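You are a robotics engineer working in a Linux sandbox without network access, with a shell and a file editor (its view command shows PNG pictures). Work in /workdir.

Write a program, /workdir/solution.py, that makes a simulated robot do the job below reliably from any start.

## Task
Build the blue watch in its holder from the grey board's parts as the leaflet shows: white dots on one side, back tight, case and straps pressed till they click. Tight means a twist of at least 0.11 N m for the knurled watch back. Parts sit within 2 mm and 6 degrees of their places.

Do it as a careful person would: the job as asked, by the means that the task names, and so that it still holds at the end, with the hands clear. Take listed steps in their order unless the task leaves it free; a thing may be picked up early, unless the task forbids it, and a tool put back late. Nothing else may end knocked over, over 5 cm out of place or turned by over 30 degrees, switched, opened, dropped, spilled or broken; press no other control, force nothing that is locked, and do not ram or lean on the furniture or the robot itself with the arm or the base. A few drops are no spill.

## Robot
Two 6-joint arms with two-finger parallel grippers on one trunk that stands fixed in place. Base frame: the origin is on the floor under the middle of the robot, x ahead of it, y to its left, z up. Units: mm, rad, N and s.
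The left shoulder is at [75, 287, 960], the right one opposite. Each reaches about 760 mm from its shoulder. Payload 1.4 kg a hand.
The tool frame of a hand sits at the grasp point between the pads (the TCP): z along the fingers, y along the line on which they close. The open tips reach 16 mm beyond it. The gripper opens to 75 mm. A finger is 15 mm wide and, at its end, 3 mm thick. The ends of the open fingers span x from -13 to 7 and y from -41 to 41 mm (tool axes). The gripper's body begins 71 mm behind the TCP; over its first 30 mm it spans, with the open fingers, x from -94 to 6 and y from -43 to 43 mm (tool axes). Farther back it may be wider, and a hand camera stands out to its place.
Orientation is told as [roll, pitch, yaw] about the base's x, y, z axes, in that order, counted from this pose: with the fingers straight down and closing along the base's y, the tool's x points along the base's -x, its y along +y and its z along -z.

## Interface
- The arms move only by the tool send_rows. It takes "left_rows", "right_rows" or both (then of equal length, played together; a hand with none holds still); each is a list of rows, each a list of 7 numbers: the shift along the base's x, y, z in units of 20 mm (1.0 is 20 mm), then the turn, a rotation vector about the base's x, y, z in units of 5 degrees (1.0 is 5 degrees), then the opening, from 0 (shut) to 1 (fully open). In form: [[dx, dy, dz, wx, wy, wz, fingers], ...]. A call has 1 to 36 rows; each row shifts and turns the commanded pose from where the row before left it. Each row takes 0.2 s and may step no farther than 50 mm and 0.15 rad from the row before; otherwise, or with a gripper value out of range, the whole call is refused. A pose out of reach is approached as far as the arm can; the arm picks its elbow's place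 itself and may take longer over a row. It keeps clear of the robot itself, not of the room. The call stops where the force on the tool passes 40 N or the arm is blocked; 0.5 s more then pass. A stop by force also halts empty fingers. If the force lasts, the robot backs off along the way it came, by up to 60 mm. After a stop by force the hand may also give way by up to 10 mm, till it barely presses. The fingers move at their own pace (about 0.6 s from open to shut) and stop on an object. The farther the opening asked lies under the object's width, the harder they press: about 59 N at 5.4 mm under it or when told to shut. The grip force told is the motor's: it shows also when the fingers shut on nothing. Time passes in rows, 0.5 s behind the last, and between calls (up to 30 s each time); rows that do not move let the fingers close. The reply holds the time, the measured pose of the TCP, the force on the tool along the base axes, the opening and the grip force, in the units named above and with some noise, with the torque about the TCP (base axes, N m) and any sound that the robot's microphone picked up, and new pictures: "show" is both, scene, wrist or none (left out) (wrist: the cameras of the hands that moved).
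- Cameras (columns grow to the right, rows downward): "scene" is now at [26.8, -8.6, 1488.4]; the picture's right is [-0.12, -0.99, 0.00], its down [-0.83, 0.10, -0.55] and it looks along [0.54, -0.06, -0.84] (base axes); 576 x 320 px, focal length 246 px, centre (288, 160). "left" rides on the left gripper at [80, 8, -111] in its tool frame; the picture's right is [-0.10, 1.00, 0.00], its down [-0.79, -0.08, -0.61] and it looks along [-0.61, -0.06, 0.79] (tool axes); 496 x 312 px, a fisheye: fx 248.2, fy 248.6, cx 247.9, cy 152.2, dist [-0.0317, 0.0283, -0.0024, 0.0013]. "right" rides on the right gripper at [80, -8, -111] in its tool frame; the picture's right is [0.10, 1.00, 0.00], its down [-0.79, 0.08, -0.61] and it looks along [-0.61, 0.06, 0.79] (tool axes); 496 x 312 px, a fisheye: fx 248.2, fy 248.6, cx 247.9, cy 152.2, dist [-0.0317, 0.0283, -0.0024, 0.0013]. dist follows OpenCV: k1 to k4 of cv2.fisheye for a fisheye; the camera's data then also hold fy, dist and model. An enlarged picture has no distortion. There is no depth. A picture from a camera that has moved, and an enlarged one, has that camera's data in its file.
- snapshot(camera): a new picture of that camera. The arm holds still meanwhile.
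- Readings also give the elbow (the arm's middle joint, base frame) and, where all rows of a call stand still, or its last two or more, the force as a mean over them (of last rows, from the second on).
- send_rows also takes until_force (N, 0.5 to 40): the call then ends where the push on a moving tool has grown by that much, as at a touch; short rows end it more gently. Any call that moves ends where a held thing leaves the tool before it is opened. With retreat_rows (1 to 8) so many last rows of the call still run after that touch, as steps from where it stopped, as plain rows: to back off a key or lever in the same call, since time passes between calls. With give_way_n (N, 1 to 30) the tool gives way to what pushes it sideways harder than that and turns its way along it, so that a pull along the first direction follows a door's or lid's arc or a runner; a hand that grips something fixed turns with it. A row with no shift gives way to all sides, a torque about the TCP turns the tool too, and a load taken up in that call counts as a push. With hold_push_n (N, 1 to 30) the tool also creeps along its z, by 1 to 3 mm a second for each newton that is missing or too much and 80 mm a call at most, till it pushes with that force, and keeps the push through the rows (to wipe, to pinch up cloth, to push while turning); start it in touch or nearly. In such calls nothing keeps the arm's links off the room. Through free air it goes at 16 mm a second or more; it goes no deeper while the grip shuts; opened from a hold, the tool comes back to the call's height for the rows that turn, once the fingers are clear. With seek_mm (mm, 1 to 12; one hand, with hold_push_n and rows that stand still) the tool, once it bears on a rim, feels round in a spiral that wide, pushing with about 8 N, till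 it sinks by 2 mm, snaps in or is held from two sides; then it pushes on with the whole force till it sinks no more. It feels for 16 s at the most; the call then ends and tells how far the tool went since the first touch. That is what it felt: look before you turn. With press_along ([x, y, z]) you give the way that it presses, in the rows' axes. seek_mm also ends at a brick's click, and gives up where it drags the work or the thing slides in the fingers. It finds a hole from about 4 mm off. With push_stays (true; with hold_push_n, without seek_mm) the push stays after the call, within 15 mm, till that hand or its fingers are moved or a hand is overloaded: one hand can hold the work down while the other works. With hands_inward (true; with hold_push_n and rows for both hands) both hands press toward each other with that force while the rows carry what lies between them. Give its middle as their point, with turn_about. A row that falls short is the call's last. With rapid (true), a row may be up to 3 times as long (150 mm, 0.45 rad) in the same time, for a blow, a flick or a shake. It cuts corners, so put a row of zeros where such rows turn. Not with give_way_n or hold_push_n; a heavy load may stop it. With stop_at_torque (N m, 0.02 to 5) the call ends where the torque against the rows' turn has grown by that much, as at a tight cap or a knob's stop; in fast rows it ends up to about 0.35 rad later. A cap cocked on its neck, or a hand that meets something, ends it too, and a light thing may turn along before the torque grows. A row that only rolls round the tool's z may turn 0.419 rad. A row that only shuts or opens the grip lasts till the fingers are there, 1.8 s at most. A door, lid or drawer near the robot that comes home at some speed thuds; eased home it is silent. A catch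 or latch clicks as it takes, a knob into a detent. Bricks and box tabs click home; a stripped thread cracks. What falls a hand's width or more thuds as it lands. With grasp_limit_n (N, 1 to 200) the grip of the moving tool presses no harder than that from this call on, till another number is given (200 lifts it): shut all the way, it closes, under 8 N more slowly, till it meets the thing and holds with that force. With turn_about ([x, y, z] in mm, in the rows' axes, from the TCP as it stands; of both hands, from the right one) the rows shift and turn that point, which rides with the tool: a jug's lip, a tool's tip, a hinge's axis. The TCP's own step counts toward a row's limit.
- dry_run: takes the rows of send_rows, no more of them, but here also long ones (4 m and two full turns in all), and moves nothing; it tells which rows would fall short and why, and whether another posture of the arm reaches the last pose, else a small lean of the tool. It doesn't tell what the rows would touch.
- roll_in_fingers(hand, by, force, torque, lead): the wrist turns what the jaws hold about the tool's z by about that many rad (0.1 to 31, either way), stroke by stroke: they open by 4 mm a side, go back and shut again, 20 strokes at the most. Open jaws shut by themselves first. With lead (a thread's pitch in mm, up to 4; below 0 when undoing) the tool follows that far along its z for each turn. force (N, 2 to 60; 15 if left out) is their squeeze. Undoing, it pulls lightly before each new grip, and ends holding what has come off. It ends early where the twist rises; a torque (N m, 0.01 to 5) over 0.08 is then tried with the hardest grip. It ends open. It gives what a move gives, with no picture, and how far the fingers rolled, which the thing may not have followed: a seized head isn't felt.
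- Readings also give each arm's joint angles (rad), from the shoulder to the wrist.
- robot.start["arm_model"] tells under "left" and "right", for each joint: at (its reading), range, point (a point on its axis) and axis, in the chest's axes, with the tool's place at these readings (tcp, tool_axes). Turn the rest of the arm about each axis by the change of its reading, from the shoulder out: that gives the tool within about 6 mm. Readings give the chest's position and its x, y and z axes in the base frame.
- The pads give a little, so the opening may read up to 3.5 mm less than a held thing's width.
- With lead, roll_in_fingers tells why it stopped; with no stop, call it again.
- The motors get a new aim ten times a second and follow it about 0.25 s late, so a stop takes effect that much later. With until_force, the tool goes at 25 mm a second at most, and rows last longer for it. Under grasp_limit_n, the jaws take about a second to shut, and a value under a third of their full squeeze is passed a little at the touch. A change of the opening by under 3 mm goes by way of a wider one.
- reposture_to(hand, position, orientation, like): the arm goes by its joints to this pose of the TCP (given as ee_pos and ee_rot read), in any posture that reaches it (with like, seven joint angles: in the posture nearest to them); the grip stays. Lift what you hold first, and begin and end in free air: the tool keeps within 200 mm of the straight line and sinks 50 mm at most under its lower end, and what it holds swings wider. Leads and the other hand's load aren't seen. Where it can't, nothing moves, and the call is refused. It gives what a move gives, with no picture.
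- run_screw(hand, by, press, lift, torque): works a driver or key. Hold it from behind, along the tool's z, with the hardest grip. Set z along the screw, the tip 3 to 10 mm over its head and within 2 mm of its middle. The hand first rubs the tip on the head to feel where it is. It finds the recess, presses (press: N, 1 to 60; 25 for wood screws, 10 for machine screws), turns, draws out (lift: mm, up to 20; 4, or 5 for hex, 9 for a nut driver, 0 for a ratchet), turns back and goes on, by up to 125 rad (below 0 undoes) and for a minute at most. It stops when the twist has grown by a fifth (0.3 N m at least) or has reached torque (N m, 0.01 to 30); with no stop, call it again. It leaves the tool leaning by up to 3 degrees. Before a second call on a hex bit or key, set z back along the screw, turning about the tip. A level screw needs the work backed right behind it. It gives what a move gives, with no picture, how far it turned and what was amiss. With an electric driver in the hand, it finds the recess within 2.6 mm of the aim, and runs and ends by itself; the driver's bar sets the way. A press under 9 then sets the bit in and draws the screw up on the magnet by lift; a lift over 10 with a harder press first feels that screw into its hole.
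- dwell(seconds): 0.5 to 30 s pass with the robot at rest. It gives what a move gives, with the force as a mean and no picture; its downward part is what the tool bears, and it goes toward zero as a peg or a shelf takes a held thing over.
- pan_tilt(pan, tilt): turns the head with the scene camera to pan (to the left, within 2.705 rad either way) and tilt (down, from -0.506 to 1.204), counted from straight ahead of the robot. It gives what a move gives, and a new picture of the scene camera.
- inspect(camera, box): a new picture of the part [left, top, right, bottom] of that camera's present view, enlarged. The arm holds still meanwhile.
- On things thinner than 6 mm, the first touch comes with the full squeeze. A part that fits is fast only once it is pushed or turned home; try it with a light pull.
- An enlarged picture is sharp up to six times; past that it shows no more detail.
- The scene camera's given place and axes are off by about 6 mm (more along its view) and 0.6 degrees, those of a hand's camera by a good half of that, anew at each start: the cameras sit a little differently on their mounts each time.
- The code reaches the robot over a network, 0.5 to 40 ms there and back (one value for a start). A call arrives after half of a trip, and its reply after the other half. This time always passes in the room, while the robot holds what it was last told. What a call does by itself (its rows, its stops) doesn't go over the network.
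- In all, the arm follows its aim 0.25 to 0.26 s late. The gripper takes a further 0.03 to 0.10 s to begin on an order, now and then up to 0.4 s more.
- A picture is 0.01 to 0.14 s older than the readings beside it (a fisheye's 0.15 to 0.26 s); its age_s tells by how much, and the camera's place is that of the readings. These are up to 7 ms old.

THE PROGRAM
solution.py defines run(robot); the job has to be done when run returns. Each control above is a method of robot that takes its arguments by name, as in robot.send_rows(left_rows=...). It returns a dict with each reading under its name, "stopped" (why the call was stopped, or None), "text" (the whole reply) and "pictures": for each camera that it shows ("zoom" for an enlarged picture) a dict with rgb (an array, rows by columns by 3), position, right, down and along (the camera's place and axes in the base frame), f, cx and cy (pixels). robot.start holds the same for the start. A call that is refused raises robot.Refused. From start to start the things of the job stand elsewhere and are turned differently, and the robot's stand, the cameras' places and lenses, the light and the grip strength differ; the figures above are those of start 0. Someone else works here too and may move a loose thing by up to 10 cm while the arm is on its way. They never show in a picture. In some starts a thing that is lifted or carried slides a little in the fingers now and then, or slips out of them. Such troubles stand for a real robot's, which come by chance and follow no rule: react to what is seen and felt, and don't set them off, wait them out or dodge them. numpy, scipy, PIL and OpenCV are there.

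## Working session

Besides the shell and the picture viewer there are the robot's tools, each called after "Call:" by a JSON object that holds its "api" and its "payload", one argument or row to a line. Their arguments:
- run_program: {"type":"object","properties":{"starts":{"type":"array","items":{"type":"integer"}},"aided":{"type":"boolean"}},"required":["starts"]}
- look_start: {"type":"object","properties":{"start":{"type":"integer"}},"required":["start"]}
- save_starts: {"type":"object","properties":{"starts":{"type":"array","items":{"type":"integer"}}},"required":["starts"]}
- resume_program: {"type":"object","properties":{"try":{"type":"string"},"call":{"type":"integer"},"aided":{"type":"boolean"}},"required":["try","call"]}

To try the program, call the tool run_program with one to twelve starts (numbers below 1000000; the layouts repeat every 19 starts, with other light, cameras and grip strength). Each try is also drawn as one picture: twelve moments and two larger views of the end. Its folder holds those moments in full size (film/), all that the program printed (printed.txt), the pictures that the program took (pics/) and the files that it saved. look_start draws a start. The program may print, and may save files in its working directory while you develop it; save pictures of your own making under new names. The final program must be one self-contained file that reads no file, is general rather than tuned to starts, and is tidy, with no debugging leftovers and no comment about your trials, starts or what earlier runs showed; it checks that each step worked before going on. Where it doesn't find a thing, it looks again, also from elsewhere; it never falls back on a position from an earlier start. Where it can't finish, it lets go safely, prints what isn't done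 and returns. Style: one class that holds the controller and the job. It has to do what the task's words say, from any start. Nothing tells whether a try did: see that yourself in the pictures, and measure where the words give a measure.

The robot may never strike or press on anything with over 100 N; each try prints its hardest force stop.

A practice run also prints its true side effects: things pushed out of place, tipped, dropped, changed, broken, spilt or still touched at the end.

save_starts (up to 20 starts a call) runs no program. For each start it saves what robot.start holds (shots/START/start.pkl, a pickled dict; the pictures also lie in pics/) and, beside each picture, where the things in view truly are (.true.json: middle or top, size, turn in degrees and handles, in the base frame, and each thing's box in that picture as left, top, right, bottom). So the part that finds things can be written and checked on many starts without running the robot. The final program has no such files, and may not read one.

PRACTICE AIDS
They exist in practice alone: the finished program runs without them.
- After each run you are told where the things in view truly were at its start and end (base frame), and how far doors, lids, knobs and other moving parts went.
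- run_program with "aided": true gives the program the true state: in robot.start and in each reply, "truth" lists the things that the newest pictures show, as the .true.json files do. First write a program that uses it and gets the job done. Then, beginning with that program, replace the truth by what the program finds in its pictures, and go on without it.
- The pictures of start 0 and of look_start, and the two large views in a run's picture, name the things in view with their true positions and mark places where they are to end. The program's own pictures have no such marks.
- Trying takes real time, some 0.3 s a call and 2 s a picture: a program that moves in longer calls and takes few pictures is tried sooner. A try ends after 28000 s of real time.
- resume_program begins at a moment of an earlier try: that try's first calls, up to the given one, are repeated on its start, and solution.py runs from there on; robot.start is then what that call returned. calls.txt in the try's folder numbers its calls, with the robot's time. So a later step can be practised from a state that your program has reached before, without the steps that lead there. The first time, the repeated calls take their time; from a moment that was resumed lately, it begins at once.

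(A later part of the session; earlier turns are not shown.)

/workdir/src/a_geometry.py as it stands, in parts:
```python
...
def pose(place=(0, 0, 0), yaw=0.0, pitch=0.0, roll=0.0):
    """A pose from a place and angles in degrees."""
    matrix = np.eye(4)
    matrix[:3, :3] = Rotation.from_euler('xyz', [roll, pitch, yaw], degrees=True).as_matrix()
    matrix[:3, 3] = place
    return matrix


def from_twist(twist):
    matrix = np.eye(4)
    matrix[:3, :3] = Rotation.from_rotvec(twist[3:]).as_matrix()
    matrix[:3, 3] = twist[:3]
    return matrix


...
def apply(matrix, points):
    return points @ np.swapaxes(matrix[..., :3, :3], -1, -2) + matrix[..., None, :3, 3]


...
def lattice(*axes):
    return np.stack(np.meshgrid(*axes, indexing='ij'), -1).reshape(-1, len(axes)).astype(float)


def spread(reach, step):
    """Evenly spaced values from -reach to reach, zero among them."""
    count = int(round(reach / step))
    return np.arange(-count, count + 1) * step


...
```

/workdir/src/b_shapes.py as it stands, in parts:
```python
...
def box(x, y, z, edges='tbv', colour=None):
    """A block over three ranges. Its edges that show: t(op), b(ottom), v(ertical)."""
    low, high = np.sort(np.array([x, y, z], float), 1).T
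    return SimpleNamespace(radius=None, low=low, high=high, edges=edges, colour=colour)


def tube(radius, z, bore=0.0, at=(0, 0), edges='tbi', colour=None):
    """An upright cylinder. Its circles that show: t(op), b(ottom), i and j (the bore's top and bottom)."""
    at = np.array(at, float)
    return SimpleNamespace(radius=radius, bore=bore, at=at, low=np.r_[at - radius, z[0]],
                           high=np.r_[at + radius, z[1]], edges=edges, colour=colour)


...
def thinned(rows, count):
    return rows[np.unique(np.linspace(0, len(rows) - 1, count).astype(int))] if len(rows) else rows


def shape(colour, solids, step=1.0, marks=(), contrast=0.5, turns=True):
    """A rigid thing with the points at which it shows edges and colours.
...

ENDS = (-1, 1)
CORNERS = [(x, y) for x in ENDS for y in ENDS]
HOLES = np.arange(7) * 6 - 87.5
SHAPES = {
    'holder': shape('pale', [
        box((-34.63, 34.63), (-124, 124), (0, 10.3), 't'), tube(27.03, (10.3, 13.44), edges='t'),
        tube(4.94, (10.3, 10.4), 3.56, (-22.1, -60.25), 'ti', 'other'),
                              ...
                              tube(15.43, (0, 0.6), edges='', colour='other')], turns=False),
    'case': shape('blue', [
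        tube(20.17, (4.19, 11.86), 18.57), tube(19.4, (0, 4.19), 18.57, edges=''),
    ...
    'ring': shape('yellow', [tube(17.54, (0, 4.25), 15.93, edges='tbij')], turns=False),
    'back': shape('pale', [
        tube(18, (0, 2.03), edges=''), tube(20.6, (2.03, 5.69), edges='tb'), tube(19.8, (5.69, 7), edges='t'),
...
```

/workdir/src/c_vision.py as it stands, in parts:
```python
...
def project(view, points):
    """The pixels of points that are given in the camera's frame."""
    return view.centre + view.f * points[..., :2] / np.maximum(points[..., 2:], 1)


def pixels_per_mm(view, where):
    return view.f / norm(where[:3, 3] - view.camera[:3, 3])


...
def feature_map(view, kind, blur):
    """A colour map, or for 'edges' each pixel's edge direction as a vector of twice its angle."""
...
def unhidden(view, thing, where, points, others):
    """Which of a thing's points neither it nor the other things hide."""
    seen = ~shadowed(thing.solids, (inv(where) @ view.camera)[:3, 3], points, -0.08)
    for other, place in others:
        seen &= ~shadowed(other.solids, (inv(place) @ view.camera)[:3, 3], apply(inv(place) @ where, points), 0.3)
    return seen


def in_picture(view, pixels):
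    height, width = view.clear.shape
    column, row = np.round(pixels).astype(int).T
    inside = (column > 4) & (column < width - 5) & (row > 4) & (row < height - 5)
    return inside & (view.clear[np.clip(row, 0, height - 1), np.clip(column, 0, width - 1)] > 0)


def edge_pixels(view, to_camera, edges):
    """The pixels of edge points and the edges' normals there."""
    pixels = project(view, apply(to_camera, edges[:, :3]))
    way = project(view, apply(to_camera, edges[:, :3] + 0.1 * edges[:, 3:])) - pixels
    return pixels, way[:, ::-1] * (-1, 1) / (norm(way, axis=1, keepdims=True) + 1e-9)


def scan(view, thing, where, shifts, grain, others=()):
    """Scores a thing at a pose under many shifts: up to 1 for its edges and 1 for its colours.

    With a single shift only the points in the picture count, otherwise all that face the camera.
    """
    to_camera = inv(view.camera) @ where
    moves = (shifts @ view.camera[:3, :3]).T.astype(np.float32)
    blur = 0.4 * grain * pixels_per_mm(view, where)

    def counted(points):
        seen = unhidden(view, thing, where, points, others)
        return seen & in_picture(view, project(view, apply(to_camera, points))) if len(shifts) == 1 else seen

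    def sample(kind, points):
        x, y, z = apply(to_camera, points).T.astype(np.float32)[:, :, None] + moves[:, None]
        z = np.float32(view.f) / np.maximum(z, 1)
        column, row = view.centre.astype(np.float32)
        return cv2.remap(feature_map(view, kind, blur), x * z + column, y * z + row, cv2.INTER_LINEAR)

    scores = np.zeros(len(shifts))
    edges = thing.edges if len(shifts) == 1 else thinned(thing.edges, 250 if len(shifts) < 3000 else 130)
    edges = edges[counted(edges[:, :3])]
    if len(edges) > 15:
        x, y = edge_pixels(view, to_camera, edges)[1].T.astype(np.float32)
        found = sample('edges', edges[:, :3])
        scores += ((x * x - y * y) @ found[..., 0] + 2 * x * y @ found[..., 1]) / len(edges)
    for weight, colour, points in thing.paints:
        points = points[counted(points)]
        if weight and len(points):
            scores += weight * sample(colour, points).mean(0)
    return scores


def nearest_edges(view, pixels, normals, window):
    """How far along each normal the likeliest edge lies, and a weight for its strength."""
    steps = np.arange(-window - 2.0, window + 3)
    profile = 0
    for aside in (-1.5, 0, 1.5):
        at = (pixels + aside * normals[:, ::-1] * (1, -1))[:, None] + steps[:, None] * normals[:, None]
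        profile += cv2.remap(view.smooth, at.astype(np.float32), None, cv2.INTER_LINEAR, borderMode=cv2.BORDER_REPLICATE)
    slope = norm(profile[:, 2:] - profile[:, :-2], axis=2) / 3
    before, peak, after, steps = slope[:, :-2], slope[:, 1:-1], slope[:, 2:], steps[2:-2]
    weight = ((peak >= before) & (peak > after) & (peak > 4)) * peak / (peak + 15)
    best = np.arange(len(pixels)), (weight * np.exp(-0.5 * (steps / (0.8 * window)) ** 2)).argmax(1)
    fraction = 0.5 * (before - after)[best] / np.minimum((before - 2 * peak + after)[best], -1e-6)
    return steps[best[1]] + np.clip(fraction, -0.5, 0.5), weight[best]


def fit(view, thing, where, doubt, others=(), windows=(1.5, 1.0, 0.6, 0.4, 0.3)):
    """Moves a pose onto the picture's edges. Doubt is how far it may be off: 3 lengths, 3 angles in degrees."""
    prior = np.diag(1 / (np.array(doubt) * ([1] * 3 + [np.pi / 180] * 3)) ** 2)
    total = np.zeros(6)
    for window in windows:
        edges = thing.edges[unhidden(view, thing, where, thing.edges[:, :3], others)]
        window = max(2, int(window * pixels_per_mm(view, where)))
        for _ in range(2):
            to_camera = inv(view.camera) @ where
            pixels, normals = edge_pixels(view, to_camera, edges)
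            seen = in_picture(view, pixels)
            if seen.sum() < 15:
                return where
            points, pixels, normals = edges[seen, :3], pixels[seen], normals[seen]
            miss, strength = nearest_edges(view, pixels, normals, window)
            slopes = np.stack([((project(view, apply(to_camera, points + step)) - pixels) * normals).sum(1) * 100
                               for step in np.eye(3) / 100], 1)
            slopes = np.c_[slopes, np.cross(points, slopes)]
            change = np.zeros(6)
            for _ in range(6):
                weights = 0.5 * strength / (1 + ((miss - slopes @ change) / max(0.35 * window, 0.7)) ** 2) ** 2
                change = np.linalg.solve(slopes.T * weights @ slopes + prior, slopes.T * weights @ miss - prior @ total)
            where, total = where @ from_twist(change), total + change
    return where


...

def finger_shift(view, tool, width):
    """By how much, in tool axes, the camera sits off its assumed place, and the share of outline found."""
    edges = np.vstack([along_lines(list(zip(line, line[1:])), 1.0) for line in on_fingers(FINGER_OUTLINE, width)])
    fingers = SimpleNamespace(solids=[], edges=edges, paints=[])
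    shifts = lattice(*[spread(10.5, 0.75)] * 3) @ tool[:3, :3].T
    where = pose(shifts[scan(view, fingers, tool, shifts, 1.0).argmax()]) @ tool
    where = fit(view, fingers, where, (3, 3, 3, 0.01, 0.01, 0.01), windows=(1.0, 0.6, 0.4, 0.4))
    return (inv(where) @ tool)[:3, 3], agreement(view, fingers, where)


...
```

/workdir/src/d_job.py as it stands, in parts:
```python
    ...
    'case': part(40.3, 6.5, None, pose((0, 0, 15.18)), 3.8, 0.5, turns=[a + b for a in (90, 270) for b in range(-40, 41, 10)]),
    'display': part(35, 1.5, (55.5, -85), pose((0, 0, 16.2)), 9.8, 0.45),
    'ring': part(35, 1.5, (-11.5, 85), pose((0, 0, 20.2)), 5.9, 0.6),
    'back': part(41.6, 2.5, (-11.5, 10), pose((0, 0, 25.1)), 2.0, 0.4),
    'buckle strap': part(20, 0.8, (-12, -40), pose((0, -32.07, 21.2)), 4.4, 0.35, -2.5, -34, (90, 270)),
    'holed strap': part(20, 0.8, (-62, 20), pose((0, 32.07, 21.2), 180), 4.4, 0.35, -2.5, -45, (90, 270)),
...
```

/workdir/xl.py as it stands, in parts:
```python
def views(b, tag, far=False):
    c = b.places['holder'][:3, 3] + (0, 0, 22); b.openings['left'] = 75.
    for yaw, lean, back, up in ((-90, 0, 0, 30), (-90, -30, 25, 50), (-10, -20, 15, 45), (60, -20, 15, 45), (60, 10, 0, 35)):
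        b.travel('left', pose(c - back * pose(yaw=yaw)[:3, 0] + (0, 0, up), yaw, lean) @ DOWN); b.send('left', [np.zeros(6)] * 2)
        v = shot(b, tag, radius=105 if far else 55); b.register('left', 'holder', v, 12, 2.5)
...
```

```bash
cd /workdir && cp -r src /workdir/tmp/src_028 && python3 - <<'EOF'
s = open('src/c_vision.py').read()
a = s.index("def scan(view"); b = s.index("def nearest_edges")
s = s[:a] + '''def scan(view, thing, where, shifts, grain, others=()):
    """Scores a thing at a pose under many shifts: up to 1 for its edges and 1 for its colours.

    Under small shifts only the points in the picture count, otherwise all that face the camera.
    """
    to_camera = inv(view.camera) @ where
    moves = (shifts @ view.camera[:3, :3]).T.astype(np.float32)
    blur = 0.4 * grain * pixels_per_mm(view, where)

    def counted(points):
        seen = unhidden(view, thing, where, points, others)
        return seen & in_picture(view, project(view, apply(to_camera, points))) if shifts.max() < 16 else seen

    def sample(kind, points):
        x, y, z = apply(to_camera, points).T.astype(np.float32)[:, :, None] + moves[:, None]
        z = np.float32(view.f) / np.maximum(z, 1)
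        column, row = view.centre.astype(np.float32)
        return cv2.remap(feature_map(view, kind, blur), x * z + column, y * z + row, cv2.INTER_LINEAR)

    scores = np.zeros(len(shifts))
    edges = thing.edges[counted(thing.edges[:, :3])]
    edges = edges if len(shifts) == 1 else thinned(edges, 200 if len(shifts) < 3000 else 100)
    if len(edges) > 15:
        x, y = edge_pixels(view, to_camera, edges)[1].T.astype(np.float32)
        found = sample('edges', edges[:, :3])
        scores += ((x * x - y * y) @ found[..., 0] + 2 * x * y @ found[..., 1]) / len(edges)
    for weight, colour, points in thing.paints:
        points = points[counted(points)]
        if weight and len(points):
            scores += weight * sample(colour, points).mean(0)
    return scores


''' + s[b:]
a = s.index("def fit(view"); b = s.index("def finger_shift")
s = s[:a] + '''def edge_misses(view, where, edges, window):
    """A row for each edge point in the picture: how its pixel moves with the pose, its miss, strength and scale."""
    to_camera, window = inv(view.camera) @ where, max(2, int(window * pixels_per_mm(view, where)))
    pixels, normals = edge_pixels(view, to_camera, edges)
    seen = in_picture(view, pixels)
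    if seen.sum() < 15:
        return np.zeros((0, 9))
    points, pixels, normals = edges[seen, :3], pixels[seen], normals[seen]
    slopes = np.stack([((project(view, apply(to_camera, points + step)) - pixels) * normals).sum(1) * 100
                       for step in np.eye(3) / 100], 1)
    miss, strength = nearest_edges(view, pixels, normals, window)
    return np.c_[slopes, np.cross(points, slopes), miss, strength, np.full(len(miss), max(0.35 * window, 0.7))]


def fit(views, thing, where, doubt, others=(), windows=(1.5, 1.0, 0.6, 0.4, 0.3)):
    """Moves a pose onto the pictures' edges. Doubt is how far it may be off: 3 lengths, 3 angles in degrees."""
    prior = np.diag(1 / (np.array(doubt) * ([1] * 3 + [np.pi / 180] * 3)) ** 2)
    total = np.zeros(6)
    for window in windows:
        visible = [thing.edges[unhidden(view, thing, where, thing.edges[:, :3], others)] for view in views]
        for _ in range(2):
            rows = np.vstack([edge_misses(view, where, edges, window) for view, edges in zip(views, visible)])
            slopes, (miss, strength, scale), change = rows[:, :6], rows[:, 6:].T, np.zeros(6)
            for _ in range(6):
                weights = 0.5 * strength / (1 + ((miss - slopes @ change) / scale) ** 2) ** 2
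                change = np.linalg.solve(slopes.T * weights @ slopes + prior, slopes.T * weights @ miss - prior @ total)
            where, total = where @ from_twist(change), total + change
    return where


def agreement(views, thing, where, others=()):
    return np.mean([scan(view, thing, where, np.zeros((1, 3)), 0.5, others)[0] for view in views])


def better(*findings):
    return max(findings, key=lambda finding: finding[1])


def search(views, thing, guesses, reach, doubt, others=(), tries=3):
    """The best pose within reach of the guesses, which differ in turn or height, and its score."""
    reach = np.broadcast_to(reach, 2)
    grain = max(np.sqrt(reach.prod()) / 80, min(reach.min() / 20, thing.size / 25), 0.5 / pixels_per_mm(views[0], guesses[0]), 0.4)
    shifts = lattice(spread(reach[0], grain), spread(reach[1], grain), [0])
    if reach.min() > 40:
        nearby = SimpleNamespace(solids=[], edges=thing.edges[:0],
                                 paints=[(1, thing.paints[0][1], lattice(spread(18, 6), spread(18, 6), [4]))])
        shifts = shifts[scan(views[0], nearby, guesses[0], shifts, grain) > 0.03]
        if len(shifts) < 2:
            return guesses[0], 0.0
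    scores = np.array([sum(scan(view, thing, guess, shifts, grain, others) for view in views) for guess in guesses])
    best = guesses[0], 0.0
    for _ in range(tries):
        index, shift = np.unravel_index(scores.argmax(), scores.shape)
        where = pose(shifts[shift]) @ guesses[index]
        alike = [norm(guess[:3, :3] - where[:3, :3]) < 0.8 and abs(guess[2, 3] - where[2, 3]) < 1.9 for guess in guesses]
        scores[np.ix_(alike, norm(shifts - shifts[shift], axis=1) < thing.size / 8)] = -np.inf
        where = fit(views, thing, where, doubt, others, [w for w in (2.5 * grain, 1.5 * grain, grain) if w > 1.5])
        where = fit(views, thing, where, doubt, others)
        best = better(best, (where, agreement(views, thing, where, others)))
    return best


''' + s[b:]
s = s.replace("where = fit(view, fingers, where", "where = fit([view], fingers, where").replace("agreement(view, fingers", "agreement([view], fingers")
s = s.replace("shifts = lattice(*[spread(10.5, 0.75)] * 3) @ tool", "shifts = lattice(*[spread(10.5, 0.75)] * 3) @ tool")
open('src/c_vision.py', 'w').write(s)

s = open('src/b_shapes.py').read()
a = s.index("    'case': shape('blue', ["); b = s.index("    'display'")
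s = s[:a] + """    'case': shape('blue', CASE, marks=[(0.15, 'pale', (0, -22.62, 9.6)), (-0.15, 'pale', (0, 22.62, 9.6))]),
""" + s[b:]
a = s.index("    'back': shape("); b = s.index("    'buckle strap'")
s = s[:a] + """    'back': shape('pale', knurled_back(0), contrast=0.0, turns=False),
    'closed case': shape('blue', CASE + knurled_back(9.56)),
""" + s[b:]
s = s.replace("ENDS = (-1, 1)\n", '''def knurled_back(z):
    return [tube(18, (z, z + 2.4), edges=''), tube(20.68, (z + 2.56, z + 6.09), edges='tb'),
            tube(19.52, (z + 6.09, z + 7), edges='t'), tube(12.95, (z + 7, z + 7.01), edges='t')]


ENDS = (-1, 1)
''')
s = s.replace("SHAPES = {\n", """CASE = [tube(20.17, (4.19, 11.86), 18.57), tube(19.4, (0, 4.19), 18.57, edges=''),
        tube(18.57, (0, 1.32), 13.09, edges='i'), tube(13.09, (0, 1.22), edges='', colour='other'),
        tube(2.01, (9.54, 9.56), at=(0, -22.62), edges='t', colour='other'),
        *(box((-9.92, 9.92), (19.3 * y, 25.39 * y), (5.23, 9.54)) for y in ENDS),
        *(box((-7.95, 7.95), (25.39 * y, 35.38 * y), (4.45, 5.97)) for y in ENDS),
        *(box((-4.6, 4.6), (30.56 * y, 33.58 * y), (5.97, 10.43), 't', 'other') for y in ENDS)]
SHAPES = {
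""")
s = s.replace("box((-34.63, 34.63), (-124, 124), (0, 10.3), 't')", "box((-34.63, 34.63), (-124, 124), (-1.7, 10.3), 't')")
open('src/b_shapes.py', 'w').write(s)
EOF
grep -n "def \|^[A-Z_]* =" src/d_job.py | head -80
```

```text
4:def part(width, tips, home, seat, entry, play, grip=0.0, middle=0.0, turns=range(0, 360, 10)):
16:PARTS = {
25:HANDS = ('left', 'right')
26:PARKED = {'left': pose((260, 500, 980), 0, -10) @ DOWN, 'right': pose((220, -530, 980), -40, -10) @ DOWN}
27:TABLE = 780.0
28:CARRY_HEIGHT = TABLE + 62           # of the TCP: just over all that lies about, so that a slip does no harm
29:FULL_OPENING = 75.0
30:TOUCH = 7.0                         # N; more than the joints' friction shows
31:STICTION = np.array([0.004, 0.009, 0.006, 0.006, 0.006, 0.005])         # how far each joint may trail its command
32:JOINT_SCATTER = np.array([0.004, 0.002, 0.002, 0.0015, 0.0015, 0.002])  # the first joint also has play
33:LYING_FLAT = (10, 10, 0.3, 0.2, 0.2, 10)
34:HAND_BODY = np.vstack([lattice([-94, -44, 6], [-43, 0, 43], [-71, -101]), lattice([60, 105], [-25, 25], [-90, -130])])
37:def hand_points(width):
43:def grasp(name, along, turn, lean):
50:def best_change(miss, slopes):
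64:    def __init__(self, robot):
76:    def reading(self, hand):
83:    def joints(self, hand):
86:    def tool(self, hand):
89:    def push(self, hand):
93:    def correct(self, hand, change):
97:    def send(self, hand, steps, **options):
109:    def follow(self, hand, path, pace=25.0, still=2, **options):
120:    def move(self, hand, goal, **options):
123:    def rise(self, hand, height):
131:    def travel(self, hand, goal):
146:    def settle(self, hand, goal, sideways, upright, degrees=1.5, point=(0, 0, 16), above=0.0, tries=25):
172:    def set_fingers(self, hand, opening):
176:    def park(self, hand):
183:    def scene_view(self, centre, width):
193:    def hand_view(self, hand, centre, radius, masked=True):
208:    def things(self, without=()):
213:    def hiding(self, name):
221:    def survey(self):
239:    def ground(self, place):
244:    def spot(self, name, view=None):
265:    def register(self, hand, name, view, reach, turn):
278:    def calibrate(self, hand, name):
300:    def see(self, hand, name, reach):
320:    def see_held(self, view):
335:    def strain(self, hand, tools):
345:    def clearance(self, points, without):
354:    def opening_for(self, name):
357:    def grasps(self, hand, name, where):
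373:    def crowding(self, name, tools):
381:    def relay_spots(self, name):
393:    def plan(self, hand, name):
412:    def take(self, hand, name):
435:    def let_go(self, spare=8):
441:    def put_down(self, spot):
455:    def fetch(self, name):
465:    def seat(self, name):
468:    def see_both(self, reach):
477:    def hover(self, name):
491:    def measure(self, name):
503:    def press(self, name, top, opening):
```

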